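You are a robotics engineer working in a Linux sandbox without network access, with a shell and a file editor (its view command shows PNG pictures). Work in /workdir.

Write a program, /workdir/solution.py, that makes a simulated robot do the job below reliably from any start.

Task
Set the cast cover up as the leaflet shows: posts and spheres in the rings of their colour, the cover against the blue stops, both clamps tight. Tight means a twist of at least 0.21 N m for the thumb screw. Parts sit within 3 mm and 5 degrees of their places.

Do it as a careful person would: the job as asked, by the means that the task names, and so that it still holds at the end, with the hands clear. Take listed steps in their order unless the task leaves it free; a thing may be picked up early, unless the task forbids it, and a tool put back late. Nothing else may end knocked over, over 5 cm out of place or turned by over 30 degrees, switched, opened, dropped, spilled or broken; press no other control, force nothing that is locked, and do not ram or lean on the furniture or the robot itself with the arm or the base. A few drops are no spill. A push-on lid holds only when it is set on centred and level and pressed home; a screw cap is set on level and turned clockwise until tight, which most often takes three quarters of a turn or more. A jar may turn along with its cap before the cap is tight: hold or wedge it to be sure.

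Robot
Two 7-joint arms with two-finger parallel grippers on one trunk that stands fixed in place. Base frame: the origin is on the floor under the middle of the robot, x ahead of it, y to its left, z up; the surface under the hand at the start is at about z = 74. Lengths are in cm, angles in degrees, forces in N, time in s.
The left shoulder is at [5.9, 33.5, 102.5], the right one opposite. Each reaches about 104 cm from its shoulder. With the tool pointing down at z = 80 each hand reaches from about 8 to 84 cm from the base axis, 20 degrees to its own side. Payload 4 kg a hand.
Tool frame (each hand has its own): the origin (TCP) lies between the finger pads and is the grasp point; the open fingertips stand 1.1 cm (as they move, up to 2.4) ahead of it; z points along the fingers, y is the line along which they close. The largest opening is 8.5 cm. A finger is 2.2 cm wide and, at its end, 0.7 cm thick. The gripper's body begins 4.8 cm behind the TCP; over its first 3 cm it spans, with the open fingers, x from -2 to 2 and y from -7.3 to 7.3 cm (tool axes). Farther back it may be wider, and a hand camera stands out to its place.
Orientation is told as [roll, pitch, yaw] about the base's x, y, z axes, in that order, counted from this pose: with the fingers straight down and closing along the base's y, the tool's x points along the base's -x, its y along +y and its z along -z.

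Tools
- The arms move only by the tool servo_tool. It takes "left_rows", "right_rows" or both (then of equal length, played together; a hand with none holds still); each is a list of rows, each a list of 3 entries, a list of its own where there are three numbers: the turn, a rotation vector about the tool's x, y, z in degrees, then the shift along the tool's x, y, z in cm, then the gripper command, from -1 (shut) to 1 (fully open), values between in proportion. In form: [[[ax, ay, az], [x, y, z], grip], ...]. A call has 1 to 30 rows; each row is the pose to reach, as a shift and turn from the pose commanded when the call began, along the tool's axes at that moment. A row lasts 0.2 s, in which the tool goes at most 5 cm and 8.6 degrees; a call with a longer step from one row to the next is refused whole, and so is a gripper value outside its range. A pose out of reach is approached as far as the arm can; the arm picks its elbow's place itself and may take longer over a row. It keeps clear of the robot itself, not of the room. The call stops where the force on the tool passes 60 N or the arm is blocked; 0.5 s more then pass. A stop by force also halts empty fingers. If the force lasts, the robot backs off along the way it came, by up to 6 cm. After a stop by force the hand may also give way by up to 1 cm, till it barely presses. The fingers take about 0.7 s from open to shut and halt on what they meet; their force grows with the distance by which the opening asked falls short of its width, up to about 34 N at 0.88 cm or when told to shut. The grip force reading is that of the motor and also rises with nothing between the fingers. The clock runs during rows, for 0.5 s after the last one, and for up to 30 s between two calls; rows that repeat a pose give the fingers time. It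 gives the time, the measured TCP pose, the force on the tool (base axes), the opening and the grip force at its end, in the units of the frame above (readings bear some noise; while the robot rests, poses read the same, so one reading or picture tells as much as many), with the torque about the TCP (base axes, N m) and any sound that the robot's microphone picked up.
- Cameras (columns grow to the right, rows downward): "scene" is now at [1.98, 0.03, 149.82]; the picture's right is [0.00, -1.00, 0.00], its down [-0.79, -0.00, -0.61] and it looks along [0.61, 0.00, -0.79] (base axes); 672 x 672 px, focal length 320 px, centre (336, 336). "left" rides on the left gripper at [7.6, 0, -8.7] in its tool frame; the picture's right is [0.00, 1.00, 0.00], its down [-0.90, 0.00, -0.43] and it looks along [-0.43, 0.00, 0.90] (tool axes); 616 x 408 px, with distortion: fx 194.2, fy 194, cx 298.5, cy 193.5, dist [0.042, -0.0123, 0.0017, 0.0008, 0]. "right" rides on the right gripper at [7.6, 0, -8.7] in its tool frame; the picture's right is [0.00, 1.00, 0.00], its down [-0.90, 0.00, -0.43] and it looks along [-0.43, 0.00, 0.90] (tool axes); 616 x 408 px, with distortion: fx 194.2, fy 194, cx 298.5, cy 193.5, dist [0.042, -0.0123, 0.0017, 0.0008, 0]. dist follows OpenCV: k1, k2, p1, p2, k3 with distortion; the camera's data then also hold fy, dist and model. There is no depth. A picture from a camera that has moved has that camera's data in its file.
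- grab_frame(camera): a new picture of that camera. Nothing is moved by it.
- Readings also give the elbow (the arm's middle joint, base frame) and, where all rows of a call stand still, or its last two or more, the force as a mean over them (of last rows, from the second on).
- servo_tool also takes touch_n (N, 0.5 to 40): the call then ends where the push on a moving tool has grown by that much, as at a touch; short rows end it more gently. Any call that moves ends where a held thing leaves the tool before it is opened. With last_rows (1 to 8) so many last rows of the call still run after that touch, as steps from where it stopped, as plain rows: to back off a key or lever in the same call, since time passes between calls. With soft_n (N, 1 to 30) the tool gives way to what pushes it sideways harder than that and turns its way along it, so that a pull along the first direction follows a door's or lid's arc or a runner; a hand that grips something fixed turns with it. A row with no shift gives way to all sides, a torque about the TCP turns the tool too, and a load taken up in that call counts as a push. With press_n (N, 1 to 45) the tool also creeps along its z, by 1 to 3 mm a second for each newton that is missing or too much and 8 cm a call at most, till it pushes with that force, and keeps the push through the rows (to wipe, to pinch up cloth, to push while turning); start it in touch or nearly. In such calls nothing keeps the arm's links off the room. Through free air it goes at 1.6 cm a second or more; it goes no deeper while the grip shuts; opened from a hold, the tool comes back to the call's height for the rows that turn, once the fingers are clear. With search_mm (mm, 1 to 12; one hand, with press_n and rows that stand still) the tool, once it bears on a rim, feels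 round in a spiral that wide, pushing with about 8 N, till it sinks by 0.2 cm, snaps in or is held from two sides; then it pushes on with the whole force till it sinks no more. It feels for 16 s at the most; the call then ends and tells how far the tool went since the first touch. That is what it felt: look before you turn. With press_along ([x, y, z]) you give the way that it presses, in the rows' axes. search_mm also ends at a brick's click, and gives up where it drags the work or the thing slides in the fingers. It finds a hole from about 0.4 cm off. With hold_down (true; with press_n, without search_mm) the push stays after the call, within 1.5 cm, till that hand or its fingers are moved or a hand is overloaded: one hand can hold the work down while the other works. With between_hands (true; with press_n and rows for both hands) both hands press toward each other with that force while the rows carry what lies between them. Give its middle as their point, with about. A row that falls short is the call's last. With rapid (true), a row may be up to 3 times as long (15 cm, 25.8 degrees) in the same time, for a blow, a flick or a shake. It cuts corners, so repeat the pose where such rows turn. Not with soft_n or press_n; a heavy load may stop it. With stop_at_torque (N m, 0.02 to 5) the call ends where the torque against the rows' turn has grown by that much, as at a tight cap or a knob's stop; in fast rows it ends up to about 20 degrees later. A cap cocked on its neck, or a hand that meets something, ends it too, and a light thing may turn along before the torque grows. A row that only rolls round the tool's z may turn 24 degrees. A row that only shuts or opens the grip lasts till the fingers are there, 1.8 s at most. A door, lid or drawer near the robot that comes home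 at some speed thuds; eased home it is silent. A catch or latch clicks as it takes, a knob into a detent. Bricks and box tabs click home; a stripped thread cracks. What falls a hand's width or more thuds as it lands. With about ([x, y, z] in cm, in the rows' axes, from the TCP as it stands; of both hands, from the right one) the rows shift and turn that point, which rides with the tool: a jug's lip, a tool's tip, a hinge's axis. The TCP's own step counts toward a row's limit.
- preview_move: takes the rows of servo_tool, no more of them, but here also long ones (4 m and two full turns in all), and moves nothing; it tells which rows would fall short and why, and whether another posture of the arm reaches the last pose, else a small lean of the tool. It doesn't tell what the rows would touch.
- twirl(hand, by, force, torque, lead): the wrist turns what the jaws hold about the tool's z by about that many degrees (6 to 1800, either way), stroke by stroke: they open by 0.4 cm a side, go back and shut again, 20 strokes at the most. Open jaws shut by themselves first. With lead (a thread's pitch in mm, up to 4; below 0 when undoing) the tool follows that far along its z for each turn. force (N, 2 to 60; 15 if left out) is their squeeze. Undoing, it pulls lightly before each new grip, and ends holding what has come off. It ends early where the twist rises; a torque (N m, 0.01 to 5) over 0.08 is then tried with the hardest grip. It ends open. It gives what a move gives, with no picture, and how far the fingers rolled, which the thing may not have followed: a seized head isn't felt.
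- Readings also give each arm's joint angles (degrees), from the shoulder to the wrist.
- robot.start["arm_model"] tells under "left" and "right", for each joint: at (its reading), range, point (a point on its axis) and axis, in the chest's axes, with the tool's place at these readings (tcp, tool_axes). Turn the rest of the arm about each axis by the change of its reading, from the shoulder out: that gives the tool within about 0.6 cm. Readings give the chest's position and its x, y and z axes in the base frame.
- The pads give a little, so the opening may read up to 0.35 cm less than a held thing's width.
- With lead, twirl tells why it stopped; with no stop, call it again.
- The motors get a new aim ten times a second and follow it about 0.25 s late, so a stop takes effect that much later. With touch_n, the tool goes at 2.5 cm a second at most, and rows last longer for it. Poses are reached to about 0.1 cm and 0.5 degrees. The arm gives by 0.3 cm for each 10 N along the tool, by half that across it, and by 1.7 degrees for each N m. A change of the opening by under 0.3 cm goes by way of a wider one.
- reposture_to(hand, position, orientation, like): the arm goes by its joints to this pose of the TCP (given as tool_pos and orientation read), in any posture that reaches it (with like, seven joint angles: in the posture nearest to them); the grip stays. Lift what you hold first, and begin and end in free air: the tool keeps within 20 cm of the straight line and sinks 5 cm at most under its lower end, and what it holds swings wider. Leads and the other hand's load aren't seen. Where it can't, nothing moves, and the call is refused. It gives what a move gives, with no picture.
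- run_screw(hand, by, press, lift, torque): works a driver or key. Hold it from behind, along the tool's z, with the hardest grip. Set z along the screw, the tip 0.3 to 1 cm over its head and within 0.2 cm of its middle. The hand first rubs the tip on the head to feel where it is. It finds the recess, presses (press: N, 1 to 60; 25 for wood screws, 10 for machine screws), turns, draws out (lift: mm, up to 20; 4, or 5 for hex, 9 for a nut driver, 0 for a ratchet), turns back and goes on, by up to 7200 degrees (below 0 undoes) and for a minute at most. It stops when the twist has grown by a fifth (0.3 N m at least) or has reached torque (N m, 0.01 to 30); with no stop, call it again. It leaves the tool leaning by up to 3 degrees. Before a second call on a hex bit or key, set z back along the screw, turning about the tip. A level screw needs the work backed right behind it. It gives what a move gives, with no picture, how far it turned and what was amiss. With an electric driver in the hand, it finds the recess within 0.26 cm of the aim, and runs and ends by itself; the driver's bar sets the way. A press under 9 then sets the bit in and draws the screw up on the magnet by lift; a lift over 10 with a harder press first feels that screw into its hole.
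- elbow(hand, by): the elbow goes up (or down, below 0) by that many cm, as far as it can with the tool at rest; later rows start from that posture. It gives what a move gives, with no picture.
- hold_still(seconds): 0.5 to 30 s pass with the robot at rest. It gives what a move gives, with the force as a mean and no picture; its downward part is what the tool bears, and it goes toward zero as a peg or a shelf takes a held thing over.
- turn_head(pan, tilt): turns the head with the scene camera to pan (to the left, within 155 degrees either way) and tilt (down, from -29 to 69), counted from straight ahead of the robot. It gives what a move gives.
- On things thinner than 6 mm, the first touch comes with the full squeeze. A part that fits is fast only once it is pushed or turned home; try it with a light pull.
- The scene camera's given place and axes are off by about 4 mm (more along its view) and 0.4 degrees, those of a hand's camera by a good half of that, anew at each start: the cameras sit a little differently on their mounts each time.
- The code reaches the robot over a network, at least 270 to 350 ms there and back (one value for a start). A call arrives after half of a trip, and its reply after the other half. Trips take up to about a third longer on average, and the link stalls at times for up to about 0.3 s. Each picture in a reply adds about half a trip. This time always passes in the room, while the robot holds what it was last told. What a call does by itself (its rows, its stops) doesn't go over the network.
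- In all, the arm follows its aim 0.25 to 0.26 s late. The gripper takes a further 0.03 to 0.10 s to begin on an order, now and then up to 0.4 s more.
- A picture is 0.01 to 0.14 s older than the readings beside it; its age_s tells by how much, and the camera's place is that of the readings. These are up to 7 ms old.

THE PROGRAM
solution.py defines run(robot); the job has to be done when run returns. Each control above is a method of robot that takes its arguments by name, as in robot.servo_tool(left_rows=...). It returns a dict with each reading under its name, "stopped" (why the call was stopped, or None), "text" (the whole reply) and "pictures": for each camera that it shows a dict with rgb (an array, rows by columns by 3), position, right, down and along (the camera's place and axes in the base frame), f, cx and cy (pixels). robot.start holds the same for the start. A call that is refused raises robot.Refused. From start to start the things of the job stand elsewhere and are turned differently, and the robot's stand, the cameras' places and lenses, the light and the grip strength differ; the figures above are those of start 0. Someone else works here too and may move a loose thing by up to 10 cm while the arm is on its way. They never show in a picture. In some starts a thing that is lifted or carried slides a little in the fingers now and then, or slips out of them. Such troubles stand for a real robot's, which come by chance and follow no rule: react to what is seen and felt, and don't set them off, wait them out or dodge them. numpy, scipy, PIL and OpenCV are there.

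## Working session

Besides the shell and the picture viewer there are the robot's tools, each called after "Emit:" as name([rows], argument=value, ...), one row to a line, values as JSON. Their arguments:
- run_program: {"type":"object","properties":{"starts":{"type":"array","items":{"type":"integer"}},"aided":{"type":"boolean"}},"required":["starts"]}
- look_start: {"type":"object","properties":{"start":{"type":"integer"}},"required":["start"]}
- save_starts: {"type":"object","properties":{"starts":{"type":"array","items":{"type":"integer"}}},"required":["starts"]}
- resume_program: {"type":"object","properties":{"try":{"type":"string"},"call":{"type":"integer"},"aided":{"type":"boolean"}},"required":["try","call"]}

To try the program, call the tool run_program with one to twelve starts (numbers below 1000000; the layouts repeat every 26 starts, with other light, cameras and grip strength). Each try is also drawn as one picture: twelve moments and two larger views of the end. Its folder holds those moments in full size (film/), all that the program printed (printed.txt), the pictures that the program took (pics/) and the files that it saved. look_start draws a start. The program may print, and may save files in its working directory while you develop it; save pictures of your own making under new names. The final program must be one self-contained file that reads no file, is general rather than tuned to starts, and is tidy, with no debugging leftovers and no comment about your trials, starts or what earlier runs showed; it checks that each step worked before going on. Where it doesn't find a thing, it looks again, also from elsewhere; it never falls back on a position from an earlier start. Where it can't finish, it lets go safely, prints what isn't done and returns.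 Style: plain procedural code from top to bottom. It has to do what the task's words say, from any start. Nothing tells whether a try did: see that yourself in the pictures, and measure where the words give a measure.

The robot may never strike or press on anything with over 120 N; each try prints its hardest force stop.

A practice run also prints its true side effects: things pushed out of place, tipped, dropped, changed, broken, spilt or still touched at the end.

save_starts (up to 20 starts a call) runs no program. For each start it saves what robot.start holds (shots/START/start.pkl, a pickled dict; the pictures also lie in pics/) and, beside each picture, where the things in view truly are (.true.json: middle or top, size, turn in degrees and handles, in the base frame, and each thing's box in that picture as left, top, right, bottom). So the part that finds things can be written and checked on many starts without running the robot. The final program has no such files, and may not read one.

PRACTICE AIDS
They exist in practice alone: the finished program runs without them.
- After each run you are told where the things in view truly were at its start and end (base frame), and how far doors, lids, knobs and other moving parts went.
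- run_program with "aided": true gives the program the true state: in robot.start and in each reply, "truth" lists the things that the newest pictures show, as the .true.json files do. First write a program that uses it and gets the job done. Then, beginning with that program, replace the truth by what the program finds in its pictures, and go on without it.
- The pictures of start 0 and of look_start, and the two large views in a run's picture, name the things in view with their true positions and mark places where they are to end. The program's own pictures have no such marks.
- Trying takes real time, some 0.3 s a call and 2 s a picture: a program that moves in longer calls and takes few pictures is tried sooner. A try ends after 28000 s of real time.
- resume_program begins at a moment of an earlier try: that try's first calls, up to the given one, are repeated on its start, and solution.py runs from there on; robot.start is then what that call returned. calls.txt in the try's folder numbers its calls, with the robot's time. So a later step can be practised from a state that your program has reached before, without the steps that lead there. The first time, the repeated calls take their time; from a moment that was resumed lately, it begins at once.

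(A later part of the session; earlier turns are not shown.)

```bash
cd /workdir && cat src/c2_render.py src/c3_find.py
```

```text
# ---------------------------------------------------------------- comparing things with pictures

def rays_through(view, pixels):
    flat = (pixels - view['lens'][:2, 2]) / np.diag(view['lens'])[:2]
    return np.concatenate([flat, np.ones_like(flat[..., :1])], -1) @ view['pose'][:3, :3].T


def window_rays(view, window):
    right, down, ahead = (view['pose'][:3, :3] @ inv(view['lens'])).T
    return np.arange(window[0].start, window[0].stop)[:, None, None] * down + (np.arange(window[1].start, window[1].stop)[:, None] * right + ahead)


def draw(view, pieces, pose):
    """For each piece in view: its window in the picture, its depth there and its material."""
    layers = []
    for part in pieces:
        points = apply(pose, part['points'])
        if ((points - view['pose'][:3, 3]) @ view['pose'][:3, 2]).max() < 3:
            continue
        pixels = project(view, points)
        low = np.maximum(np.floor(pixels.min(0)), 0).astype(int)
        high = np.minimum(np.ceil(pixels.max(0)) + 1, view['rgb'].shape[1::-1]).astype(int)
        if (low < high).all():
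            window = np.s_[low[1]:high[1], low[0]:high[0]]
            if part['material'] in LOOKS:
                distance, upward = cast(part, pose, view['pose'][:3, 3], window_rays(view, window), shine=True)
                layers.append((window, distance, np.where(upward, *LOOKS[part['material']])))
            else:
                distance = cast(part, pose, view['pose'][:3, 3], window_rays(view, window))
                layers.append((window, distance, np.broadcast_to(part['material'], distance.shape)))
    return layers


def paint(depth, materials, layers):
    for window, distance, material in layers:
        nearer = distance < depth[window]
        depth[window][nearer] = distance[nearer]
        materials[window][nearer] = material[nearer]


def prepare(view):
    """Adds the bare table and the hands as the view must show them, and its colours relative to the table's."""
    rays = window_rays(view, tuple(slice(0, n) for n in view['rgb'].shape[:2]))
    depth = ((S['table'] - view['pose'][2, 3]) / np.minimum(rays[..., 2], -1e-3)).astype(np.float32)
    ground = apply(inv(S['plate']), view['pose'][:3, 3] + rays * depth[..., None])[..., :2]
    on_table = ((ground > S['edges'][0]) & (ground < S['edges'][1])).all(-1)
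    materials = np.where(on_table, MATERIAL['table'], MATERIAL['room']).astype(np.uint8)
    for hand, (pose, opening) in zip(HANDS, view['hands']):
        paint(depth, materials, draw(view, hand_pieces(opening)[:-3 if hand == view['name'] else None], pose))
    depth[view['blind']], materials[view['blind']] = 0, MATERIAL['robot']
    hands = cv2.dilate((materials == MATERIAL['robot']).astype(np.uint8), np.ones((5, 5))) > 0
    depth[hands] = cv2.erode(depth, np.ones((5, 5)))[hands]
    materials[hands] = MATERIAL['robot']
    red, green, blue = view['rgb'].transpose(2, 0, 1)
    tan = (materials == MATERIAL['table']) & (green > 80) & (red > 1.17 * blue) & (red < 2.2 * blue)
    if tan.sum() > 2000:
        S['tan'][view['name']] = np.median(view['rgb'][tan], axis=0)
    view['light'] = view['rgb'] / S['tan'][view['name']] * TABLE_TINT
    red, green, blue = cv2.GaussianBlur(view['light'], None, 0.6).transpose(2, 0, 1) + np.float32(0.05)
    view['colour'] = np.dstack([np.log((red + green + blue) / 3.09), (red - blue) / (red + blue),
                                (red + blue - 2 * green) / (red + blue + 2 * green)])
    view['other'] = np.max([likelihood(view['colour'], MATERIAL[name]) - 5 for name in ('print', 'gold', 'red')], axis=0)
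    view['bare'], view['layers'], view['slope'] = (depth, materials), {}, np.float32(rays[..., 2])
    return view


def likelihood(colours, material):
    """The log likelihood of the colours under the material; the table may lie in shadow."""
    light, warmth, tint = ((colours[..., i] - COLOUR_MEANS[:, i][material]) / COLOUR_SPREADS[:, i][material] for i in range(3))
    light = np.where((material == MATERIAL['table']) & (light < 0), 0.35 * light, light)
    return COLOUR_PEAKS[material] - 4 * np.log1p((light * light + warmth * warmth + tint * tint) / 5)


def likeness(colours, material):
    """As likelihood, but steel that mirrors the ground may look like the table or the plate."""
    plain, mirror = likelihood(colours, material), material == MATERIAL['mirror']
    if not np.any(mirror):
        return plain
    mirrored = np.maximum(likelihood(colours, MATERIAL['mirrored table']), likelihood(colours, MATERIAL['black']) - 1)
    return np.where(mirror, np.maximum(plain, mirrored), plain)


def backdrop(view, things):
    """What the view should show with these things in it: depth, materials, and where materials meet."""
    depth, materials = (image.copy() for image in view['bare'])
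    for thing in things:
        key = thing['kind'], thing['pose'].tobytes()
        if key not in view['layers']:
            view['layers'][key] = draw(view, MODELS[thing['kind']], thing['pose'])
        paint(depth, materials, view['layers'][key])
    kernel = np.ones((3, 3))
    return {'view': view, 'depth': depth, 'materials': materials,
            'range': (cv2.erode(materials, kernel), cv2.dilate(materials, kernel))}


def evidence(back, where, material):
    """From -1 to 1: how much better the material explains these pixels than the backdrop does."""
    colours = back['view']['colour'][where]
    low, high = back['range'][0][where], back['range'][1][where]
    rival = np.maximum(likelihood(colours, low), likelihood(colours, high))
    own = likeness(colours, material)
    odds = own - np.maximum(rival, back['view']['other'][where])
    odds = np.where(material == MATERIAL['mirror'], np.minimum(odds, np.maximum(own - likelihood(colours, MATERIAL['steel']) + 2, -1)), odds)
    odds = np.where(low == high, odds, np.minimum(odds, np.maximum(odds - 4, 0)))
    odds = np.where(high == MATERIAL['room'], np.minimum(odds + 3, 0.3), odds)
    return np.where(high == MATERIAL['robot'], 0, np.tanh(odds / 3))


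def score(thing, backs):
    """The evidence for the thing summed over its silhouettes, and their area, both in square cm."""
    total = area = 0
    for back in backs:
        view = back['view']
        layers = draw(view, MODELS[thing['kind']], thing['pose'])
        for window, distance, material in layers:
            shown = (distance < back['depth'][window]) & (back['materials'][window] != MATERIAL['robot'])
            rows, columns = np.nonzero(shown)
            where, distance = (rows + window[0].start, columns + window[1].start), distance[shown]
            size = np.square(distance / view['lens'][0, 0]) * np.minimum(1, 30 / distance) ** 2
            for (down, across), other, _ in layers:
                inside = (where[0] >= down.start) & (where[0] < down.stop) & (where[1] >= across.start) & (where[1] < across.stop)
                size[inside] *= other[where[0][inside] - down.start, where[1][inside] - across.start] >= distance[inside]
            total += evidence(back, where, material[shown]) @ size
            area += size @ (material[shown] != back['materials'][where])
    return total, area


def outline(thing, back):
    """Points on the thing's visible outline: in space, in the picture, their outward normals and materials."""
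    view, pose, pieces = back['view'], thing['pose'], MODELS[thing['kind']]
    found = []
    for i, part in enumerate(pieces):
        points = apply(pose, part['points'])
        hull = cv2.convexHull(project(view, points).astype(np.float32), returnPoints=False)[:, 0]
        loop = points[np.r_[hull, hull[0]]]
        sides = np.diff(project(view, loop), axis=0)
        lengths = np.r_[0, np.cumsum(norm(sides, axis=1) + 1e-6)]
        places = np.interp(np.arange(1, lengths[-1], max(2, lengths[-1] / 150)), lengths, np.arange(len(loop)))
        side = places.astype(int)
        spots = loop[side] + (loop[side + 1] - loop[side]) * (places - side)[:, None]
        if part['material'] not in (MATERIAL['print'], MATERIAL['room']):
            found.append(np.c_[spots, unit(sides[side])[:, ::-1] * (1, -1), np.full((len(side), 2), (part['material'], i))])
    found = np.vstack(found)
    pixels, depth = project(view, found[:, :3]), (found[:, :3] - view['pose'][:3, 3]) @ view['pose'][:3, 2]
    keep = (depth > 4) & ((pixels > 3) & (pixels < np.array(view['rgb'].shape[1::-1]) - 4)).all(1)
    found, pixels, depth = found[keep], pixels[keep], depth[keep]
    where = tuple(pixels.round().astype(int).T[::-1])
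    keep = (back['depth'][where] > depth - 0.35) & (back['materials'][where] != MATERIAL['robot'])
    rays = rays_through(view, pixels + 1.2 * found[:, 3:5])
    under = np.full(len(rays), -1)
    for i, part in enumerate(pieces):
        distance = np.where(found[:, 6] == i, np.inf, cast(part, pose, view['pose'][:3, 3], rays))
        keep &= (distance > depth - 0.35) & (np.isinf(distance) | (found[:, 5] != part['material']))
        under[np.isfinite(distance)] = part['material']
    return found[keep, :3], pixels[keep], found[keep, 3:5], found[keep, 5].astype(int), under[keep]


def find_edges(back, pixels, normals, materials, under, span):
    """Along each normal: how many pixels off the real edge lies, and how clear it is, from 0 to 1."""
    view = back['view']
    steps = np.arange(-span - 3, span + 4)
    lines = (pixels[:, None] + normals[:, None] * steps[:, None]).clip(0, np.array(view['rgb'].shape[1::-1]) - 1)
    light, colours = np.sqrt(sample(view['light'], lines)), sample(view['colour'], lines)
    behind = back['materials'][tuple(np.moveaxis(lines.round().astype(int), -1, 0)[::-1])]
    clear = (behind != MATERIAL['robot'])[:, 3:-3]
    behind = np.where(under[:, None] < 0, behind, under[:, None])
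    rival = np.maximum(likelihood(colours, behind), likelihood(colours, MATERIAL['print']) - 1)
    own = likeness(colours, materials[:, None])
    own = np.where(materials[:, None] == MATERIAL['mirror'], np.maximum(own, likelihood(colours, MATERIAL['steel'])), own)
    own = 0.5 + 0.5 * np.tanh((own - rival) / 3)
    change = light[:, 3:-1] - light[:, 1:-3]
    slope = np.sqrt(np.square(change.mean(-1)) + 8 * change.var(-1))
    top = (slope[:, 1:-1] >= slope[:, :-2]) & (slope[:, 1:-1] >= slope[:, 2:])
    inner, outer = np.maximum(own[:, 1:-5], own[:, 2:-4]), np.minimum(own[:, 5:-1], own[:, 6:])
    sides = np.where(behind[:, 3:-3] == materials[:, None], 1.6 * inner, inner * (1 - 0.85 * outer))
    clarity = np.tanh(slope[:, 1:-1] / 0.08) * sides * top * clear
    rows, best = np.arange(len(lines)), (clarity / (1 + np.square(steps[3:-3] / span))).argmax(1)
    fine = peak(slope[rows, best], slope[rows, best + 1], slope[rows, best + 2]).clip(-0.5, 0.5)
    return steps[3:-3][best] + fine, clarity[rows, best]


def fit(thing, backs, spans=(6, 4, 3, 2, 2)):
    """Moves the thing until its outline lies on the pictures' edges, keeping it out of the table.

    Each row of its freedom is a shift and a turn about its centre, of the size that may be expected.
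    Returns the moved thing, with the share of its outline that the pictures bear out.
    """
    thing, freedom = dict(thing), thing['freedom']
    total = np.zeros(len(freedom))
    for span in spans:
        middle = centre(thing)
        normal_matrix, gradient, support, count = np.eye(len(freedom)), -total, 0, 0
        for back in backs:
            points, pixels, normals, materials, under = outline(thing, back)
            if len(points) < 4:
                continue
            offsets, clarity = find_edges(back, pixels, normals, materials, under, span)
            motion = freedom[:, None, :3] + np.cross(np.radians(freedom[:, None, 3:]), points - middle)
            slopes = ((project(back['view'], points + 1e-3 * motion) - pixels) * normals).sum(-1) * 1e3
            weights = clarity / (1 + np.square(offsets / (0.4 * span)))
            normal_matrix = normal_matrix + slopes * weights @ slopes.T
            gradient = gradient + slopes @ (weights * offsets)
            support, count = support + weights.sum(), count + len(points)
        below = corners(thing)[corners(thing)[:, 2] < S['table'] - 0.02]
        lifts = (freedom[:, None, :3] + np.cross(np.radians(freedom[:, None, 3:]), below - middle))[..., 2]
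        firmness = 3e4 / (len(below) + 1)
        step = np.linalg.solve(normal_matrix + firmness * lifts @ lifts.T, gradient + firmness * lifts @ (S['table'] - below[:, 2]))
        total += step
        change = step @ freedom
        thing['pose'] = shift(middle + change[:3]) @ turn(change[3:]) @ shift(-middle) @ thing['pose']
        thing['support'], thing['outline'] = support / (count + 10), count
    return thing


FREE = np.diag([1, 1, 1, 20, 20, 20.0])
FLAT = FREE[[0, 1, 5]]


# ---------------------------------------------------------------- finding things

AT_REST = 1.2  # how much a pose in which a thing can rest is preferred to one that fits as well


def find_table_edges(views):
    """The table's corners in the plate's frame, from where the pictures show its colour."""
    grid = level_grid(np.arange(-40, 70, 0.5), np.arange(-90, 90, 0.5), -PLATE_THICKNESS)
    tan = 0
    for view in views:
        colours = sample(view['colour'], project(view, apply(S['plate'], grid)), 9)
        tan = tan + (likelihood(colours, MATERIAL['table']) > likelihood(colours, MATERIAL['print']) + 2)
    _, regions, sizes, _ = cv2.connectedComponentsWithStats(cv2.morphologyEx(np.uint8(tan > 0), cv2.MORPH_OPEN, np.ones((5, 5))))
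    top = regions == 1 + sizes[1:, cv2.CC_STAT_AREA].argmax()
    xs, ys = grid[top.sum(1) > 30, 0, 0], grid[0, top.sum(0) > 30, 1]
    return np.array([[xs[0], ys[0]], [xs[-1], ys[-1]]])


def votes(backs, material, grid):
    """The mean evidence for the material at the grid's points, over the views that see them."""
    total, seen = np.zeros((2, grid.shape[2], *grid.shape[:2]), np.float32)
    for back in backs:
        view = back['view']
        if 'height' not in back:
            back['height'] = np.float32(view['pose'][2, 3] + back['depth'] * view['slope'] + 99 * (back['materials'] == MATERIAL['robot']))
        weight = np.minimum(1, 35 / np.maximum(back['depth'], 1)) ** 2
        image = cv2.merge([evidence(back, np.s_[:, :], material) * weight, weight, back['height'] - 200])
        for k, start in enumerate(grid[0, 0]):
            steps = np.c_[grid[0, 1, k] - start, grid[1, 0, k] - start, start - view['pose'][:3, 3]]
            steps = view['lens'] @ view['pose'][:3, :3].T @ steps
            layer = cv2.warpPerspective(image, steps, grid.shape[1::-1], flags=cv2.WARP_INVERSE_MAP | cv2.INTER_NEAREST)
            ahead = steps[2, 0] * np.arange(grid.shape[1]) + (steps[2, 1] * np.arange(len(grid)) + steps[2, 2])[:, None]
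            visible = (layer[..., 2] + 200 < start[2] + 0.3) & (ahead > 3)
            total[k] += layer[..., 0] * visible
            seen[k] += layer[..., 1] * visible
    return np.moveaxis(total / (seen + 0.5), 0, -1)


def table_grid(cell, heights):
    low, high = S['edges']
    axes = np.arange(low[0] - 2, min(high[0], 50), cell), np.arange(low[1], high[1], cell), heights - PLATE_THICKNESS
    return apply(S['plate'], np.stack(np.meshgrid(*axes, indexing='ij'), -1))


def judged(thing, backs):
    thing['score'], area = score(thing, backs)
    thing['match'] = thing['score'] / (area + 1)
    thing['sunk'] = thing['kind'] in COUNTS and sunk(thing)
    thing['doubt'] = sum(kind == thing['kind'] and norm(spot - centre(thing)) < 1.5 for kind, spot in S['forgotten'])
    return thing


def find_flat(kind, backs):
    """Guesses at a thing that lies flat on the table, from the shape of its footprint."""
    height, material, xs, ys = {'leaflet': (0.5, 'white', (0, 1.5), (-21, 21)), 'cover': (0.6, 'cast', (-6.2, 6.2), (-6.8, 6.8)),
                                'post rack': (2, 'white', (-7.8, 7.8), (-7.8, 7.8)),
                                'sphere rack': (2, 'white', (-5.5, 5.5), (-7.8, 7.8)),
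                                'strap rest': (1.2, 'white', (-5.5, 5.5), (-7.8, 7.8))}[kind]
    cell = 0.5
    grid = table_grid(cell, np.array([height]))
    image, grid = votes(backs, MATERIAL[material], grid)[..., 0], grid[:, :, 0]
    patch = level_grid(*[np.arange(-48, 49) * cell] * 2, 0)
    yaws, responses = np.arange(-90, 90, 4), []
    for yaw in yaws:
        x, y, _ = np.moveaxis(apply(turn(-Z * yaw), patch), -1, 0)
        outside = np.max([xs[0] - x, x - xs[1] - 6 * (kind == 'leaflet'), ys[0] - y, y - ys[1]], axis=0)
        template = 1.0 * ((outside < 0) & (x < xs[1])) - ((outside > 0) & (outside < 2) & (x < xs[1] + 2))
        responses.append(cv2.filter2D(image, -1, template, borderType=cv2.BORDER_CONSTANT))
    responses, guesses = np.array(responses), []
    for _ in range(3):
        k, i, j = np.unravel_index(responses.argmax(), responses.shape)
        pose = shift(*grid[i, j, :2], S['table']) @ turn(Z * yaws[k] + turn_of(S['plate']))
        for yaw in {'cover': (0, 90, 180, 270), 'strap rest': (0, 180)}.get(kind, (0,)):
            guesses.append(judged(fit({'kind': kind, 'pose': pose @ turn(Z * yaw), 'freedom': FLAT}, backs, (9, 6, 4, 2, 2)), backs))
        responses[:, norm(grid - grid[i, j], axis=-1) < 7] = -np.inf
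    return guesses


@cache
def spine(kind):
    """Points along a part's length, with their materials and weights; also the direction of that length."""
    axis = 0 if kind == 'strap' else 2
    points, materials, weights = [], [], []
    for part in solids(kind):
        low, high = part['points'].min(0), part['points'].max(0)
        count = int(np.ceil((high - low)[axis] / 0.7 - 0.1)) if min(high - low) > 0.1 else 0
        for s in (np.arange(count) + 0.5) / count:
            points.append(np.where(np.arange(3) == axis, low + s * (high - low), (low + high) / 2))
            materials.append(MATERIAL['steel'] if part['material'] == MATERIAL['mirror'] else part['material'])
            weights.append((high - low)[1] * (high - low)[axis] / count)
    return np.array(points), materials, np.array(weights), np.eye(3)[axis]


def guess_part(kind, material, seed, grid, volumes, backs):
    """The best fit of the part among poses that put a piece of that material at the seed."""
    points, materials, weights, axis = spine(kind)
    headings = np.vstack([Z, -Z, [apply(turn(Z * a), X) for a in range(0, 360, 15)], directions(90)])
    anchors = points[np.array(materials) == material]
    lifts = np.array([-0.8, 0, 0.8])[:, None, None, None, None] * Z
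    spots = seed + lifts + ((points - anchors[:, None]) @ axis)[:, None, :, None] * headings[:, None]
    steps = np.array([grid[1, 0, 0], grid[0, 1, 0], grid[0, 0, 1]]) - grid[0, 0, 0]
    cells = np.round((spots - grid[0, 0, 0]) @ inv(steps)).astype(int).clip(0, np.array(grid.shape[:3]) - 1)
    merit = sum(w * volumes[m][tuple(np.moveaxis(cells[..., k, :], -1, 0))] for k, (m, w) in enumerate(zip(materials, weights)))
    merit -= (spots[..., 2] < S['table'] + 0.1) @ weights
    merit[..., :26] += 0.6
    guesses = []
    for _ in range(14):
        lift, anchor, k = np.unravel_index(merit.argmax(), merit.shape)
        merit[:, :, headings @ headings[k] > 0.93] = -np.inf
        attitudes = [turn(swing(Z, headings[k]))]
        if kind == 'strap':
            level = turn(Z * np.degrees(np.arctan2(headings[k][1], headings[k][0])))
            attitudes = [level @ turn(-Y * np.degrees(np.arcsin(headings[k][2]))) @ turn(X * roll) for roll in (0, 90)]
        for attitude in attitudes:
            guess = {'kind': kind, 'pose': shift(seed + lifts[lift].ravel()) @ attitude @ shift(-anchors[anchor]), 'freedom': FREE}
            guesses.append(max((judged(other, backs) for other in [guess, *resting(guess, backs)]), key=merit_of))
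    best = max((judged(fit(guess, backs), backs) for guess in sorted(guesses, key=merit_of)[-5:]), key=merit_of)
    return max(best, refit(best, backs), key=merit_of)


def sunk(thing):
    """Whether the part's middle line runs inside the table or a fixture, other than in a hole."""
    line = apply(thing['pose'], spine(thing['kind'])[0])
    inside = line[line[:, 2] < surface(line) + 0.05]
    return len(inside) > 0 and cKDTree(np.array(seats(thing['kind']))[:, :2]).query(inside[:, :2])[0].max() > 0.5


def merit_of(thing):
    return thing['score'] * (0.1 + thing.get('support', 0)) * thing.get('credit', 1) / (1 + thing['sunk'] + 0.5 * thing['doubt'])


def surface(points):
    """The height of the table or of the fixture under each point."""
    eye = S['plate'][:3, 3] + 1e6 * Z
    rays = (points - eye) / 1e6
    tops = [eye[2] + cast(part, thing['pose'], eye, rays) * rays[..., 2]
            for thing in S['things'] if thing['kind'] in HOLES for part in solids(thing['kind']) if part['material'] != MATERIAL['print']]
    return np.maximum(np.max(tops, axis=0), S['table'])


def places(kind):
    return [S['plate'] @ place for place in PLACES[kind]]


def seats(kind):
    """The points at which a round part may sit in a hole."""
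    holes = {**HOLES, 'standoff': [(0, 0, 2.5)] * (kind == 'button')}
    points = [apply(thing['pose'], hole) for thing in S['things'] for hole in holes.get(thing['kind'], [])]
    return [np.r_[point[:2], S['table'] + 7.35] for point in points] if kind == 'screw' else points


def seated(kind, place):
    """A part at rest in its place or in a hole, with the freedom that is left to it there."""
    thing = {'kind': kind, 'pose': place, 'credit': AT_REST, 'freedom': FLAT if kind == 'cover' else 0.02 * FLAT}
    if kind in ('strap', 'screw'):
        pivot, turns = (np.zeros(3), [10 * Z]) if kind == 'strap' else (-SCREW_LENGTH * Z, [2 * X, 2 * Y])
        thing['freedom'] = np.array([np.r_[np.cross(np.radians(w), centre(thing) - apply(place, pivot)), w] for w in turns])
    if kind == 'screw':
        thing['freedom'] = np.r_[thing['freedom'], FREE[[2]], 0.05 * FREE[:2]]
    return thing


def lying(kind, pose):
    return {'kind': kind, 'pose': pose, 'freedom': FLAT, 'credit': AT_REST}


def resting(thing, backs):
    """The thing in each nearby pose in which it could be at rest."""
    kind, pose, middle = thing['kind'], thing['pose'], centre(thing)
    sight = backs[0]['view']['pose'][:3, 3] - middle
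    up, tilt = pose[2, :3], np.radians(LYING_TILT.get(kind, 90))
    ups = {'cover': [Z], 'strap': [Z, -Z, Y, -Y, X, -X]}.get(kind, [Z, -Z, unit(np.r_[up[:2] + 1e-6, 0]) * np.sin(tilt) + Z * np.cos(tilt)])
    found = []
    for side in (side for side in ups if side @ up > 0.5):
        level = shift(middle) @ turn(swing(pose[:3, :3] @ side, Z)) @ shift(-middle) @ pose
        lowest = corners({'kind': kind, 'pose': level})[:, 2].min()
        found.append(lying(kind, shift(sight / sight[2] * (surface(middle) - lowest)) @ level))
    if kind not in ROUND:
        found += [seated(kind, place) for place in places(kind) if norm(centre({'kind': kind, 'pose': place}) - middle) < 1.5]
    elif up[2] > 0.7:
        near = [seat for seat in seats(kind) if norm(seat - pose[:3, 3]) < 1.5]
        found += [seated(kind, shift(*seat[:2], (pose[2, 3] if kind == 'screw' else seat[2]))) for seat in near]
    return found


def refit(thing, backs):
    """The thing fitted anew to these views, either way round; a pose at rest gets the benefit of the doubt."""
    kind = thing['kind']
    middle = MODELS[kind][0]['points'].mean(0)
    flips = (0 * Y, Y, X, Z) if kind == 'strap' else (0 * Y, Y)
    poses = [thing['pose'] @ shift(middle) @ turn(180 * axis) @ shift(-middle) for axis in flips]
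    loose = [fit({'kind': kind, 'pose': pose, 'freedom': FREE}, backs) for pose in poses]
    guesses = [guess for other in loose for guess in resting(other, backs)]
    if kind == 'button':
        heads = [shift(apply(pose, middle)) for pose in (thing['pose'], loose[0]['pose'])]
        poses = [head @ turn(Y * angle) for head in heads for angle in (0, 180)]
        poses += [heads[1] @ turn(Z * yaw) @ turn(Y * 90) for yaw in range(0, 360, 45)]
        guesses += [guess for pose in poses for guess in resting({'kind': kind, 'pose': pose @ shift(-middle)}, backs)]
    guesses = [fit(guess, backs) for guess in guesses]
    return max((judged(guess, backs) for guess in loose + guesses), key=merit_of)


def nearest_views(backs, point, count=7):
    """The backdrops of the views that see the point from nearest."""
    seeing = []
    for back in backs:
        view = back['view']
        column, row = project(view, point).round().astype(int)
        height, width = back['depth'].shape
        if 0 <= column < width and 0 <= row < height and back['materials'][row, column] != MATERIAL['robot']:
            seeing.append(back)
    return sorted(seeing, key=lambda back: norm(back['view']['pose'][:3, 3] - point))[:count]


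def missing(kind):
    return COUNTS.get(kind, 1) - sum(thing['kind'] == kind for thing in S['things'])


def forget(thing):
    """Takes a thing that wasn't where it seemed to be for missing; that spot is trusted less from now on."""
    S['things'] = without(thing)
    S['forgotten'].append((thing['kind'], centre(thing)))


def convincing(thing):
    body = apply(thing['pose'], MODELS[thing['kind']][0]['points'].mean(0))
    match = 0.05 if thing.get('credit', 1) > 1 else 0.2
    support = max(0.12, 0.24 - 0.2 * thing['match'])
    return thing['match'] > match and thing['support'] > support and thing['outline'] > 20 and body[2] > surface(body) + 0.1


def find_parts(material, kinds, views):
    """Adds the missing parts of these kinds that the views show, starting from patches of the material."""
    material = MATERIAL[material]
    backs = [backdrop(view, S['things']) for view in views]
    grid = table_grid(0.5, np.arange(0.4, 11, 0.6))
    volumes = {m: votes(backs, m, grid) for m in {m for kind in kinds for m in spine(kind)[1]}}
    strength = gaussian_filter(volumes[material], 0.8, mode='nearest')
    guesses = []
    for _ in range(2 * sum(map(missing, kinds)) + 3):
        cell = np.unravel_index(strength.argmax(), strength.shape)
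        if strength[cell] < 0.15:
            break
        seed, near = grid[cell], nearest_views(backs, grid[cell])
        strength[norm((grid - seed) * (1, 1, 0.5), axis=-1) < 1.6] = 0
        if not near:
            continue
        found = [guess_part(kind, material, seed, grid, volumes, near) for kind in kinds]
        guesses += found
        best = max(found, key=merit_of)
        if convincing(best):
            for spot in apply(best['pose'], spine(best['kind'])[0]):
                strength[norm(grid - spot, axis=-1) < 1.5] = 0
    while guesses:
        best = max(guesses, key=merit_of)
        guesses = [guess for guess in guesses if guess is not best]
        twins = [thing for thing in S['things'] if thing['kind'] == best['kind']]
        if convincing(best) and missing(best['kind']) and all(gap(best, twin) > -0.3 for twin in twins):
            S['things'].append(best)
            backs = [backdrop(view, S['things']) for view in views]
            guesses = [judged(guess, nearest_views(backs, centre(guess))) for guess in guesses if gap(guess, best) > -0.3]


def find_seated(kind, views):
    """Tries every hole for a missing part that hardly stands out from the fixture."""
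    for _ in range(missing(kind)):
        backs = [backdrop(view, S['things']) for view in views]
        guesses = [judged(seated(kind, shift(seat)), nearest_views(backs, seat)) for seat in seats(kind)]
        found = []
        for guess in sorted((guess for guess in guesses if guess['score']), key=lambda guess: guess['match'])[-4:]:
            near = nearest_views(backs, guess['pose'][:3, 3])
            found += [judged(fit(guess, near), near), refit(guess, near)]
        found = [guess for guess in found if convincing(guess) and guess.get('credit', 1) > 1]
        if not found:
            break
        S['things'].append(max(found, key=merit_of))


def gap(part, thing):
    """How far the middle line of the part keeps from the thing's surface; negative inside it."""
    points = apply(inv(thing['pose']) @ part['pose'], spine(part['kind'])[0])
    return min((points @ p['planes'][:, :3].T + p['planes'][:, 3]).max(1).min() for p in MODELS[thing['kind']])


def find_missing(views):
    """Searches the views for every thing that is not known yet."""
    for kind in (*FIXTURES, 'cover'):
        if missing(kind):
            guesses = [guess for guess in find_flat(kind, [backdrop(view, S['things']) for view in views]) if convincing(guess)]
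            S['things'] += sorted(guesses, key=merit_of)[-1:]
    for material, kinds in (('red', ('pillar', 'strap')), ('blue', ('post',)), ('gold', ('standoff',)), ('white', ('sphere',)),
                            ('black', ('screw',)), ('steel', ('sphere', 'screw', 'button'))):
        for _ in range(2):
            wanted = [kind for kind in kinds if missing(kind)]
            if wanted:
                find_parts(material, wanted, views)
        if len(kinds) == 1 or material == 'steel':
            find_seated(kinds[-1], views)
```

```bash
cd /workdir && cat src/d_motion.py src/e_plan.py src/f_choose.py
```

```text
# ---------------------------------------------------------------- moving

def call(name, **arguments):
    """The robot's reply; a refused call counts as a stopped one."""
    try:
        reply = getattr(S['robot'], name)(**arguments)
    except S['robot'].Refused as refusal:
        return {'stopped': 'refused', 'text': str(refusal)}
    if 'left_tool_pos' in reply:
        S['now'] = reply
    return reply


def tool(hand):
    roll, pitch, yaw = S['now'][hand + '_orientation']
    return shift(S['now'][hand + '_tool_pos']) @ turn(Z * yaw) @ turn(Y * pitch) @ turn(X * roll) @ turn(Y * 180)


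def arm_shape(hand, poses):
    """Reach, wrist bend and wrist roll of the arm at these tool poses, with its elbow up and a little out."""
    shoulder = S['shoulder'][hand]
    wrist = poses[..., :3, 3] - WRIST * poses[..., :3, 2]
    reach = norm(wrist - shoulder, axis=-1, keepdims=True)
    line = (wrist - shoulder) / reach
    along = (UPPER_ARM ** 2 - FOREARM ** 2 + reach ** 2) / (2 * reach)
    up = unit(Z - line * line[..., 2:])
    out = 0.9 * up + 0.43 * SIDE[hand] * np.cross(up, line)
    elbow = shoulder + along * line + out * np.sqrt(np.maximum(UPPER_ARM ** 2 - along ** 2, 0))
    f = np.einsum('...i,...ij->...j', unit(wrist - elbow), poses[..., :3, :3])
    return reach[..., 0], angle_of(f[..., 2]), np.degrees(np.arctan2(-f[..., 1], f[..., 0]))


def arm(hand, angles):
    """The tool's pose and the joints' places and axes at these joint angles."""
    model, pose = S['arms'][hand], shift(S['chest'])
    points, axes = [], []
    for point, axis, change in zip(np.array(model['point']), np.array(model['axis']), angles - model['at']):
        points.append(apply(pose, point))
        axes.append(pose[:3, :3] @ axis)
        pose = pose @ shift(point) @ turn(axis * change) @ shift(-point)
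    return pose @ pose_from(model['tcp'], model['tool_axes']), np.array(points), np.array(axes)


def within_joints(hand, poses):
    """Whether the arm, turning its joints as little as it can, follows these poses within their ranges and with its elbow up."""
    angles, (low, high) = np.array(S['now'][hand + '_joint angles']), np.transpose(S['arms'][hand]['range'])
    pose, points, axes = arm(hand, angles)
    for target in poses:
        slopes = np.c_[np.cross(axes, pose[:3, 3] - points) / 100, axes]
        error = np.r_[(target - pose)[:3, 3] / 100, np.radians(turn_of(target @ inv(pose)))]
        step = np.degrees(slopes @ np.linalg.solve(slopes.T @ slopes + 1e-5 * np.eye(6), error))
        angles = angles + step
        pose, points, axes = arm(hand, angles)
        if beyond(angles, low - 1, high + 1).any() or points[3, 2] < 100 or abs(step).max() > 40:
            return False
    return angles[5] > 5 and not beyond(angles, low + 4, high - 4).any()


def sweep(start, end, extra_roll=0, turning=(0, 1)):
    """Poses on the line from start to end; the tool turns over the given stretch of it."""
    lean = swing(start[:3, 2], end[:3, 2])
    roll = turn_of(inv(turn(lean) @ start) @ end)[2]
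    roll -= extra_roll * np.sign(roll)
    path = np.array([turn(lean * s) @ start @ turn(Z * roll * s) for s in np.interp(np.linspace(0, 1, 41), turning, (0, 1))])
    path[:, :3, 3] = np.linspace(start[:3, 3], end[:3, 3], 41)
    return path


def to_rows(base, poses, hand):
    local = inv(base) @ np.asarray(poses)
    grip = float(np.clip(2 * S['opening'][hand] / FULL_OPENING - 1, -1, 1))
    return [[w.tolist(), pose[:3, 3].tolist(), grip] for w, pose in zip(turn_of(local), local)]


def follow(paths, step=4.6, rest=0, **options):
    """Leads one hand or both through their lists of poses, in rows of at most that step."""
    times = {}
    for hand, path in paths.items():
        path = np.array([tool(hand), *path])
        moves = inv(path[:-1]) @ path[1:]
        lengths = np.maximum(norm(moves[:, :3, 3], axis=1) / step, norm(turn_of(moves), axis=1) / 8)
        times[hand] = path, moves, np.r_[0, np.cumsum(lengths + 1e-9)]
    count = max(1, int(np.ceil(max(t[-1] for _, _, t in times.values()))))
    stations = {}
    for hand, (path, moves, t) in times.items():
        places = np.interp(np.linspace(0, t[-1], count + 1), t, np.arange(len(t)))
        legs = np.minimum(places.astype(int), len(moves) - 1)
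        stations[hand] = [path[i] @ shift(moves[i, :3, 3] * s) @ turn(turn_of(moves[i]) * s)
                          for i, s in zip(legs, places - legs)]
        stations[hand] += stations[hand][-1:] * rest
    first = 0
    while first < count + rest:
        last = min(first + 30, count + rest)
        while any(norm(turn_of(inv(p[first]) @ np.array(p[first:last + 1])), axis=1).max() > 172 for p in stations.values()):
            last -= 1
        reply = call('servo_tool', **{hand + '_rows': to_rows(p[first], p[first + 1:last + 1], hand)
                                      for hand, p in stations.items()}, **options)
        if reply['stopped'] or 'out of reach' in reply['text']:
            break
        first = last
    return reply


# ---------------------------------------------------------------- planning grasps

CELL = 0.1
MAP_CORNER, MAP_SHAPE = np.array([10, -85]), (1100, 1700)
TIGHT, EASY, BODY, TRAVEL = 0.2, 0.4, 0.6, 2.0  # sideways margins of the height maps
BACK_OFF = 9.0  # how far a hand stands back from a grasp to look at it


def end_to_end(low, high):
    return shift(0, 0, (low + high) / 2) @ turn(X * 90), high - low, -0.4, 0.4


def strap_holds(stations):
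    return [(shift(x, 0, 0.6) @ turn(X * roll) @ turn(Z * yaw), width, -half, half) for x in stations for yaw in (0, 180)
            for roll, width, half in ((0, 2.0, 0.6), (180, 2.0, 0.6), (90, 1.2, 1.0), (-90, 1.2, 1.0))]


# Where the pads may hold a part: a frame whose y is the closing line, the width there, and a stretch of its z.
HOLDS = {
    'standoff': [(np.eye(4), 2.0, 0, 2.4)],
    'button': [(np.eye(4), 1.6, 0, 1.0)],
    'post': [(np.eye(4), 2.0, 0, 4.7)],
    'pillar': [(np.eye(4), 2.0, 0, 4.4)],
    'sphere': [(np.eye(4), 2.5, 3.6, 4.5)],
    'screw': [(np.eye(4), 3.0, 0.75, 2.15)],
    'cover': [(shift(-0.8, -0.2, 0) @ turn(Z * yaw), 4.0, 2.2, 3.5) for yaw in range(0, 360, 15)],
    'strap': strap_holds((1, 2, 3.5, 5.5)),
}
# Poorer holds, for a part that lies too close to something for a usual one.
SPARE_HOLDS = {
    'standoff': [end_to_end(-1.3, 2.5)],
    'button': [end_to_end(-0.85, 1.25)],
    'post': [end_to_end(-1.3, 4.95)],
    'pillar': [end_to_end(-1.3, 5.2)],
    'sphere': [(np.eye(4), 1.6, 0, 1.0), end_to_end(-1.3, 5.3)],
    'screw': [(np.eye(4), 0.78, -4.5, -0.6)],
    'strap': strap_holds((-0.6, 7, 8)),
}
# How far a part goes into its place, and how much of that way it may fall once it is let go.
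ENTRY = {'standoff': (1.3, 0.5), 'button': (0.85, 0.3), 'post': (1.3, 0.5), 'pillar': (1.3, 0.5), 'sphere': (1.3, 0.5),
         'strap': (0.8, 0.2), 'screw': (SCREW_LENGTH, 0.0), 'cover': (1.2, 0.0)}


def skin(pieces, spacing):
    """Points all over the surface of the pieces."""
    found = []
    for part in pieces:
        axes = [np.linspace(a, b, int(np.ceil((b - a) / spacing)) + 1) for a, b in zip(part['points'].min(0), part['points'].max(0))]
        grid = np.stack(np.meshgrid(*axes), -1).reshape(-1, 3)
        outside = (grid @ part['planes'][:, :3].T + part['planes'][:, 3]).max(1)
        found += [part['points'], grid[(outside < 0.01) & (outside > -0.7 * spacing)]]
    return np.vstack(found)


@cache
def hand_skin(opening):
    """Points on the pads and points on the rest of the hand."""
    pieces = hand_pieces(opening)
    return skin(pieces[:4], 0.45), skin(pieces[4:], 1.2)


@cache
def part_skin(kind):
    return skin(solids(kind), 0.4)


def without(*things):
    return [other for other in S['things'] if not any(other is thing for thing in things)]


def terrain(things):
    """Height maps of the table with these things on it, one for each margin."""
    heights = np.full(MAP_SHAPE, S['table'], np.float32)
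    for thing in things:
        for part in solids(thing['kind']):
            cells = (apply(thing['pose'], part['points'])[:, :2] - MAP_CORNER) / CELL
            low, high = np.floor(cells.min(0)).astype(int).clip(0), np.minimum(np.ceil(cells.max(0)).astype(int) + 1, MAP_SHAPE)
            grid = level_grid(*[corner + CELL * np.arange(a, b) for corner, a, b in zip(MAP_CORNER, low, high)], 0)
            eye = np.r_[thing['pose'][:2, 3], 1e5]
            window = heights[low[0]:high[0], low[1]:high[1]]
            window[:] = np.maximum(window, 1e5 - cast(part, thing['pose'], eye, (grid - eye) / 1e5))
    disc = cv2.getStructuringElement(cv2.MORPH_ELLIPSE, (5, 5))
    maps = {}
    for margin in TIGHT, EASY, BODY:
        heights = maps[margin] = cv2.dilate(heights, disc)
    maps[TRAVEL] = cv2.dilate(heights, np.ones((25, 25)))
    return maps


def headroom(points, poses, heights):
    """For each pose, how far the lowest of the points that ride with it keeps above the map."""
    spots = poses[..., :3, :3] @ points.T + poses[..., :3, 3:]
    rows, columns = (((spots[..., i, :] - MAP_CORNER[i]) / CELL + 0.5).astype(int).clip(0, MAP_SHAPE[i] - 1) for i in (0, 1))
    return (spots[..., 2, :] - heights[rows, columns]).min(-1)


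def strain(hand, poses):
    """A cost for how awkward these tool poses are for the arm; infinite where it is not to take them."""
    reach, bend, roll = arm_shape(hand, poses)
    lean = angle_of(-poses[..., 2, 2])
    cost = (beyond(reach, 38, 62) / 6) ** 2 + (beyond(bend, 40, 90) / 15) ** 2 + (beyond(roll, -90, 90) / 45) ** 2 + (lean / 60) ** 2
    for other, failed in S['failures']:
        cost = cost + 1.5 * (other == hand) * (angle_between(poses, failed) < 25) * (norm(poses[..., :3, 3] - failed[:3, 3], axis=-1) < 3)
    return np.where(beyond(reach, 30, 69) + beyond(bend, 24, 108) + beyond(roll, -148, 148) + beyond(lean, 0, 66) > 0, np.inf, cost)


@cache
def grips(kind, spare):
    """Tool poses in the part's frame that hold it, their widths, and a cost for how poor each hold is."""
    found = []
    for frame, width, low, high in (SPARE_HOLDS if spare else HOLDS)[kind]:
        line = np.linspace(low, high, 20)[:, None] * Z
        across = {'cover': [0], 'strap': [-0.75, 0, 0.75]}.get(kind, np.arange(-6, 7) * 0.25)
        tips = np.array([(x, 0, z) for x in across for z in np.arange(low - 1.35, high + 0.5, 0.15)])
        leans = {'cover': (-10, 0, 10), 'strap': range(-60, 61, 10)}.get(kind, range(-150, 151, 10) if frame[2, 2] > 0.5 else [0])
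        for lean in leans:
            attitude = pointing_down(0, lean)
            x, _, z = np.moveaxis((line - tips[:, None]) @ attitude[:3, :3], -1, 0)
            inside = np.clip(np.minimum(1.1 - abs(x), np.minimum(-z, 3.6 + z)) / 0.35, 0, 1)
            share = np.minimum(inside.mean(1) * max(1, (high - low) / 2.6), 1)
            x, z = ((inside * value).sum(1) / (inside.sum(1) + 1e-9) for value in (x, z))
            costs = 2.5 * spare + 4 * (1 - share) ** 2 + 0.6 * x ** 2 + 0.3 * (z + 1.2) ** 2 + 3 * beyond(z, -np.inf, -0.55)
            costs += 0.1 * abs(frame[0, 3] - 2) * (kind == 'strap')
            skin_points = apply(inv(frame), part_skin(kind))
            good = (share > 0.22) & ((skin_points @ attitude[:3, 2]).min() - tips @ attitude[:3, 2] > -5.5)
            good &= (tips[:, 2] > low - 0.1) | (kind != 'cover')
            wider = skin_points[abs(skin_points[:, 1]) > width / 2 + 0.1]
            if spare and len(wider):
                x, _, z = np.moveaxis((wider - tips[:, None]) @ attitude[:3, :3], -1, 0)
                good &= ~((abs(x) < 1.35) & (z < 0.2)).any(1)
            found += [(frame @ shift(tip) @ attitude @ shift(-fingertip(width) * Z), width, cost) for tip, cost in zip(tips[good], costs[good])]
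    return [np.array(column) for column in zip(*found)]


def spun(kind, pose):
    """The pose, and for a round part the same place with the part turned about its axis."""
    if kind not in ROUND:
        return pose[None]
    return np.array([pose @ turn(Z * angle) for angle in range(0, 360, 15)])


def squared(thing):
    """The thing's pose; for a round part, so turned about its axis that its y is level."""
    pose = thing['pose']
    return pose @ turn(Z * np.degrees(np.arctan2(pose[2, 1], pose[2, 0]))) if thing['kind'] in ROUND else pose


def rough_costs(hand, poses, widths, maps, slack):
    """The arm's strain at each pose, where at least the corners of the fingertips are free."""
    costs = strain(hand, poses) + 2 * poses[..., 2, 1] ** 2
    for width in np.unique(widths):
        tips = np.array([(x, side * y, fingertip(width)) for x in (-1.1, 0, 1.1) for side in (-1, 1) for y in (width / 2, width / 2 + 1)])
        chosen = np.isfinite(costs) & (widths == width)
        costs[chosen] += np.where(headroom(tips, poses[chosen], maps[TIGHT]) + slack > 0.13, 0, np.inf)
    return costs


def best_stance(poses, costs, width, maps, slack):
    """The best of these tool poses at which the hand has room to close and open: cost, pose and opening."""
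    best = np.inf, None, None
    for i in np.argsort(costs):
        if costs[i] >= best[0]:
            break
        way = np.array([poses[i] @ shift(-back * Z) for back in (0, 1.5, 4, BACK_OFF)])
        for gap, margin, penalty in (0.9, EASY, 0), (0.5, EASY, 0.3), (0.4, TIGHT, 1), (0.25, TIGHT, 2):
            pads, body = hand_skin(width + 2 * gap)
            room = min(headroom(hand_skin(width)[0], poses[i], maps[margin]), headroom(pads, way, maps[margin]).min())
            cost = costs[i] + penalty + 3 * beyond(room, 0.25, np.inf)
            if room + slack > 0.13 and cost < best[0] and headroom(body, way, maps[BODY]).min() + slack > 0.4:
                best = cost, poses[i], width + 2 * gap
            if best[0] <= costs[i] + penalty:
                break
    return best


def slack_at(kind, goal):
    """How far above its goal a part may be let go."""
    return ENTRY[kind][1] if goal['hole'] else 0.4


def plan_move(hand, thing, goal, maps, spare, like=None):
    """The best way for the hand to take the thing and set it at the goal; its cost is infinite if there is none."""
    kind, slack = thing['kind'], slack_at(thing['kind'], goal)
    holds, widths, hold_costs = grips(kind, spare)
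    picks, puts = (spun(kind, pose) @ holds[:, None] for pose in (squared(thing), goal['pose']))
    pick_costs = rough_costs(hand, picks, widths[:, None], maps, 0)
    if like is not None:
        pick_costs += np.minimum(angle_between(picks, like) / 30, 1)
    usable = np.flatnonzero(np.isfinite(pick_costs).any(1))
    put_costs = np.full_like(pick_costs, np.inf)
    put_costs[usable] = rough_costs(hand, puts[usable], widths[usable, None], maps, slack)
    bounds = hold_costs + pick_costs.min(1) + put_costs.min(1)
    best, order = {'cost': np.inf}, np.argsort(bounds)
    for i in order[np.unique(np.geomspace(1, max(1, np.isfinite(bounds).sum()), 200).astype(int)) - 1]:
        if bounds[i] >= best['cost'] - 0.1:
            break
        pick_cost, pick, opening = best_stance(picks[i], pick_costs[i], widths[i], maps, 0)
        if pick is not None:
            put_cost, put, _ = best_stance(puts[i], put_costs[i], widths[i], maps, slack)
            if hold_costs[i] + pick_cost + put_cost < best['cost']:
                best = {'cost': hold_costs[i] + pick_cost + put_cost, 'hand': hand, 'thing': thing, 'goal': goal, 'spare': spare,
                        'pick': pick, 'opening': opening, 'width': widths[i], 'put': put}
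    return best


def cost_of(plan):
    return plan['cost']


def best_move(thing, goals, maps):
    """The cheapest plan that takes the thing to one of the goals; the search ends at one that is good enough."""
    best = {'cost': np.inf}
    aside = centre(thing)[1] - S['plate'][1, 3]
    for spare, hand, goal in product((False, True), sorted(HANDS, key=lambda hand: -SIDE[hand] * aside), goals):
        in_reach = min(SIDE[hand] * aside, SIDE[hand] * (goal['pose'] - S['plate'])[1, 3]) > -22
        if in_reach and best['cost'] > (6 if spare else 3) and not (spare and thing['kind'] == 'cover'):
            best = min(best, plan_move(hand, thing, goal, maps, spare), key=cost_of)
    return best


# ---------------------------------------------------------------- choosing the next move

def lies_at(thing, place):
    """Whether the thing is at this place, as closely as the job needs."""
    kind = thing['kind']
    error = inv(place) @ thing['pose']
    tilt = angle_of(error[2, 2])
    if kind == 'screw':
        tip = apply(error, -SCREW_LENGTH * Z)
        return norm(tip[:2]) < 0.6 and tilt < 9 and -0.4 < error[2, 3] < 1.35 and thing.get('faults', 0) < 2
    if kind in ROUND:
        return norm(error[:3, 3]) < 0.3 and tilt < 6
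    return norm(error[:2, 3]) < 0.25 and abs(error[2, 3]) < 0.3 and norm(turn_of(error)) < 4.5


def placed(thing):
    """Whether the part is in one of its places; a clamp's parts are so only on top of what they clamp."""
    kind = thing['kind']
    beneath = {'strap': ['cover'], 'screw': ['cover', 'strap']}.get(kind, [])
    return kind in PLACES and any(lies_at(thing, place) for place in places(kind)) and not any(map(open_places, beneath))


def loose_parts():
    return [thing for thing in S['things'] if thing['kind'] in PLACES and not placed(thing)]


def open_places(kind):
    return [place for place in places(kind) if not any(lies_at(thing, place) for thing in S['things'] if thing['kind'] == kind)]


def spacing(thing, other):
    """How far apart two things are, seen from above."""
    a, b = (apply(t['pose'], part_skin(t['kind']))[:, :2] for t in (thing, other))
    return cKDTree(a).query(b)[0].min()


def in_the_way(kind, place, margin=0.5):
    return [thing for thing in loose_parts() if spacing(thing, {'kind': kind, 'pose': place}) < margin]


def on_table(points):
    """Whether each point is safely inside the table's edges."""
    return ~beyond(apply(inv(S['plate']), points)[..., :2], S['edges'][0] + 2, S['edges'][1] - 2).any(-1)


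def free_spots(maps, near):
    """A few roomy spots on the table, the better ones first."""
    grid = level_grid(*[corner + CELL * np.arange(0, count, 5) for corner, count in zip(MAP_CORNER, MAP_SHAPE)], S['table'])
    free = (maps[TIGHT][::5, ::5] < S['table'] + 0.1) & on_table(grid)
    room = cv2.distanceTransform(np.uint8(free), cv2.DIST_L2, 5) * 5 * CELL
    merit = np.minimum(room, 7.5) - 0.03 * norm(grid - near, axis=-1) - 0.2 * (beyond(grid[..., 0], 38, 62) + beyond(grid[..., 1], -45, 45))
    spots = []
    for _ in range(8):
        cell = np.unravel_index(merit.argmax(), merit.shape)
        spots.append((grid[cell], room[cell]))
        merit[norm(grid - grid[cell], axis=-1) < 9] = -np.inf
    return spots


def parking(thing, maps, as_is):
    """Goals at which the thing may wait: empty holes if it stands upright, or else spots on the table, lying or as it is.

    A strap that is not face up is stood on end, from where the next move can lay it down face up.
    """
    kind, up, goals = thing['kind'], thing['pose'][2, :3], []
    if kind in ROUND and kind != 'screw' and up[2] > 0.9:
        holes = [seat for seat in seats(kind) if abs(seat[1] - S['plate'][1, 3]) > 15 and norm(seat - thing['pose'][:3, 3]) > 2]
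        holes = [seat for seat in holes if headroom(np.zeros((1, 3)), shift(seat), maps[TRAVEL]) > -0.2]
        goals += [{'pose': shift(seat), 'hole': True} for seat in sorted(holes, key=lambda seat: norm(seat - centre(thing)))[:6]]
    tilts = [LYING_TILT.get(kind, 90)] if kind in ROUND else [-90, 90] if up[2] < 0.5 and abs(up[0]) < 0.7 else [0]
    for (spot, room), yaw, tilt in product(free_spots(maps, centre(thing)), (180, -135, 135, -90, 90, -45, 45, 0), tilts):
        attitude = turn(Z * yaw) @ turn(turn_of(thing['pose']) if as_is else Y * tilt)
        points = corners({'kind': kind, 'pose': attitude})
        pose = shift(spot - np.r_[(points.min(0) + points.max(0))[:2] / 2, points[:, 2].min()]) @ attitude
        if room > 3 and headroom(part_skin(kind), pose, maps[BODY]) > -0.05 and norm(spot - centre(thing)) > 8 * as_is:
            goals.append({'pose': pose, 'hole': False, 'penalty': 0.5 * beyond(room, 6, np.inf)})
    return goals


def plan_parking(thing, goals=(), absent=(), as_is=False):
    """The best plan that parks the thing such that it can go on to one of the goals, or at least be picked up again."""
    maps = terrain(without(thing, *absent))
    best = {'cost': np.inf}
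    for count, spot in enumerate(parking(thing, maps, as_is)):
        if best['cost'] < 4 + 0.15 * count:
            break
        first = best_move(thing, [spot], maps)
        cost = first['cost'] + spot.get('penalty', 0)
        if cost < best['cost']:
            cost += best_move({'kind': thing['kind'], 'pose': spot['pose']}, goals, maps)['cost'] if goals else 0
            if cost < best['cost']:
                best = dict(first, cost=cost)
    return best


def plan_drag(thing):
    """The best way to slide a hemmed-in part toward the open, pressed under the shut fingertips."""
    maps, points = terrain(without(thing)), apply(thing['pose'], part_skin(thing['kind']))
    top = points[points[:, 2] > points[:, 2].max() - 0.1].mean(0)
    ways = [apply(turn(Z * heading), 2.5 * X) for heading in range(0, 360, 20)]
    attitudes = np.array([pointing_down(yaw, lean) @ shift(np.sign(lean), 0, -fingertip(0))
                          for yaw in range(0, 360, 15) for lean in range(-40, 41, 20)])
    best = {'cost': np.inf}
    for hand, way in product(HANDS, ways):
        if on_table(top + way) and headroom(points, np.array([shift(way / 2), shift(way)]), maps[TIGHT]).min() > -0.2:
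            around = headroom(points, np.array([shift(way + other) for other in ways]), maps[TIGHT])
            crowding = np.mean(around < -0.2) + np.mean(~on_table(top + way + ways))
            poses = shift(top + 0.1 * way) @ attitudes
            free = headroom(np.vstack(hand_skin(0)), shift(way) @ poses, maps[EASY]) > 0.2
            cost, pose, _ = best_stance(poses, np.where(free, strain(hand, poses), np.inf), 0, maps, 0)
            if cost + 20 * crowding < best['cost']:
                best = {'cost': cost + 20 * crowding, 'hand': hand, 'thing': thing, 'pick': pose, 'way': way}
    return best


def goals_for(thing):
    """The open places for the thing that nothing else blocks, the nearest first."""
    kind = thing['kind']
    free = [place for place in open_places(kind) if all(other is thing for other in in_the_way(kind, place))]
    return [{'pose': place, 'hole': True} for place in sorted(free, key=lambda place: norm(place[:3, 3] - centre(thing)))]


def next_plan(kind):
    """The next move toward setting the parts of this kind: first whatever is in the way, then a part itself."""
    later = list(PLACES)[list(PLACES).index('cover') + 1:]
    blockers = [thing for place in open_places('cover') for thing in in_the_way('cover', place, 1) if thing['kind'] in later]
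    blockers += [thing for place in open_places(kind) for thing in in_the_way(kind, place) if thing['kind'] != kind]
    for thing in sorted(blockers, key=lambda thing: -corners(thing)[:, 2].max()):
        plan = plan_parking(thing, [{'pose': place, 'hole': True} for place in open_places(thing['kind'])])
        plan = plan if plan['cost'] < np.inf else plan_parking(thing)
        if plan['cost'] < np.inf:
            return plan
    parts = [thing for thing in loose_parts() if thing['kind'] == kind]
    best = {'cost': np.inf}
    for thing in sorted(parts, key=lambda thing: -SIDE[S['hand']] * centre(thing)[1]):
        best = min(best, best_move(thing, goals_for(thing), terrain(without(thing))), key=cost_of)
        if best['cost'] < 3:
            return best
    if best['cost'] > 6 + S['idle']:
        best = min([best, *[plan_parking(thing, goals_for(thing)) for thing in parts]], key=cost_of)
    if best['cost'] < 10 + S['idle']:
        return best
    for thing in parts + blockers:
        for other in sorted(loose_parts(), key=lambda other: spacing(thing, other)):
            if other is not thing and spacing(thing, other) < 6 and plan_parking(thing, absent=[other])['cost'] < min(best['cost'], 99) - 4:
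                plan = plan_parking(other)
                if plan['cost'] < np.inf:
                    return plan
    for as_is, thing in product((False, True), blockers + parts):
        best = best if best['cost'] < np.inf else plan_parking(thing, as_is=as_is)
    return best if best['cost'] < np.inf else min([best, *map(plan_drag, blockers + parts)], key=cost_of)
```

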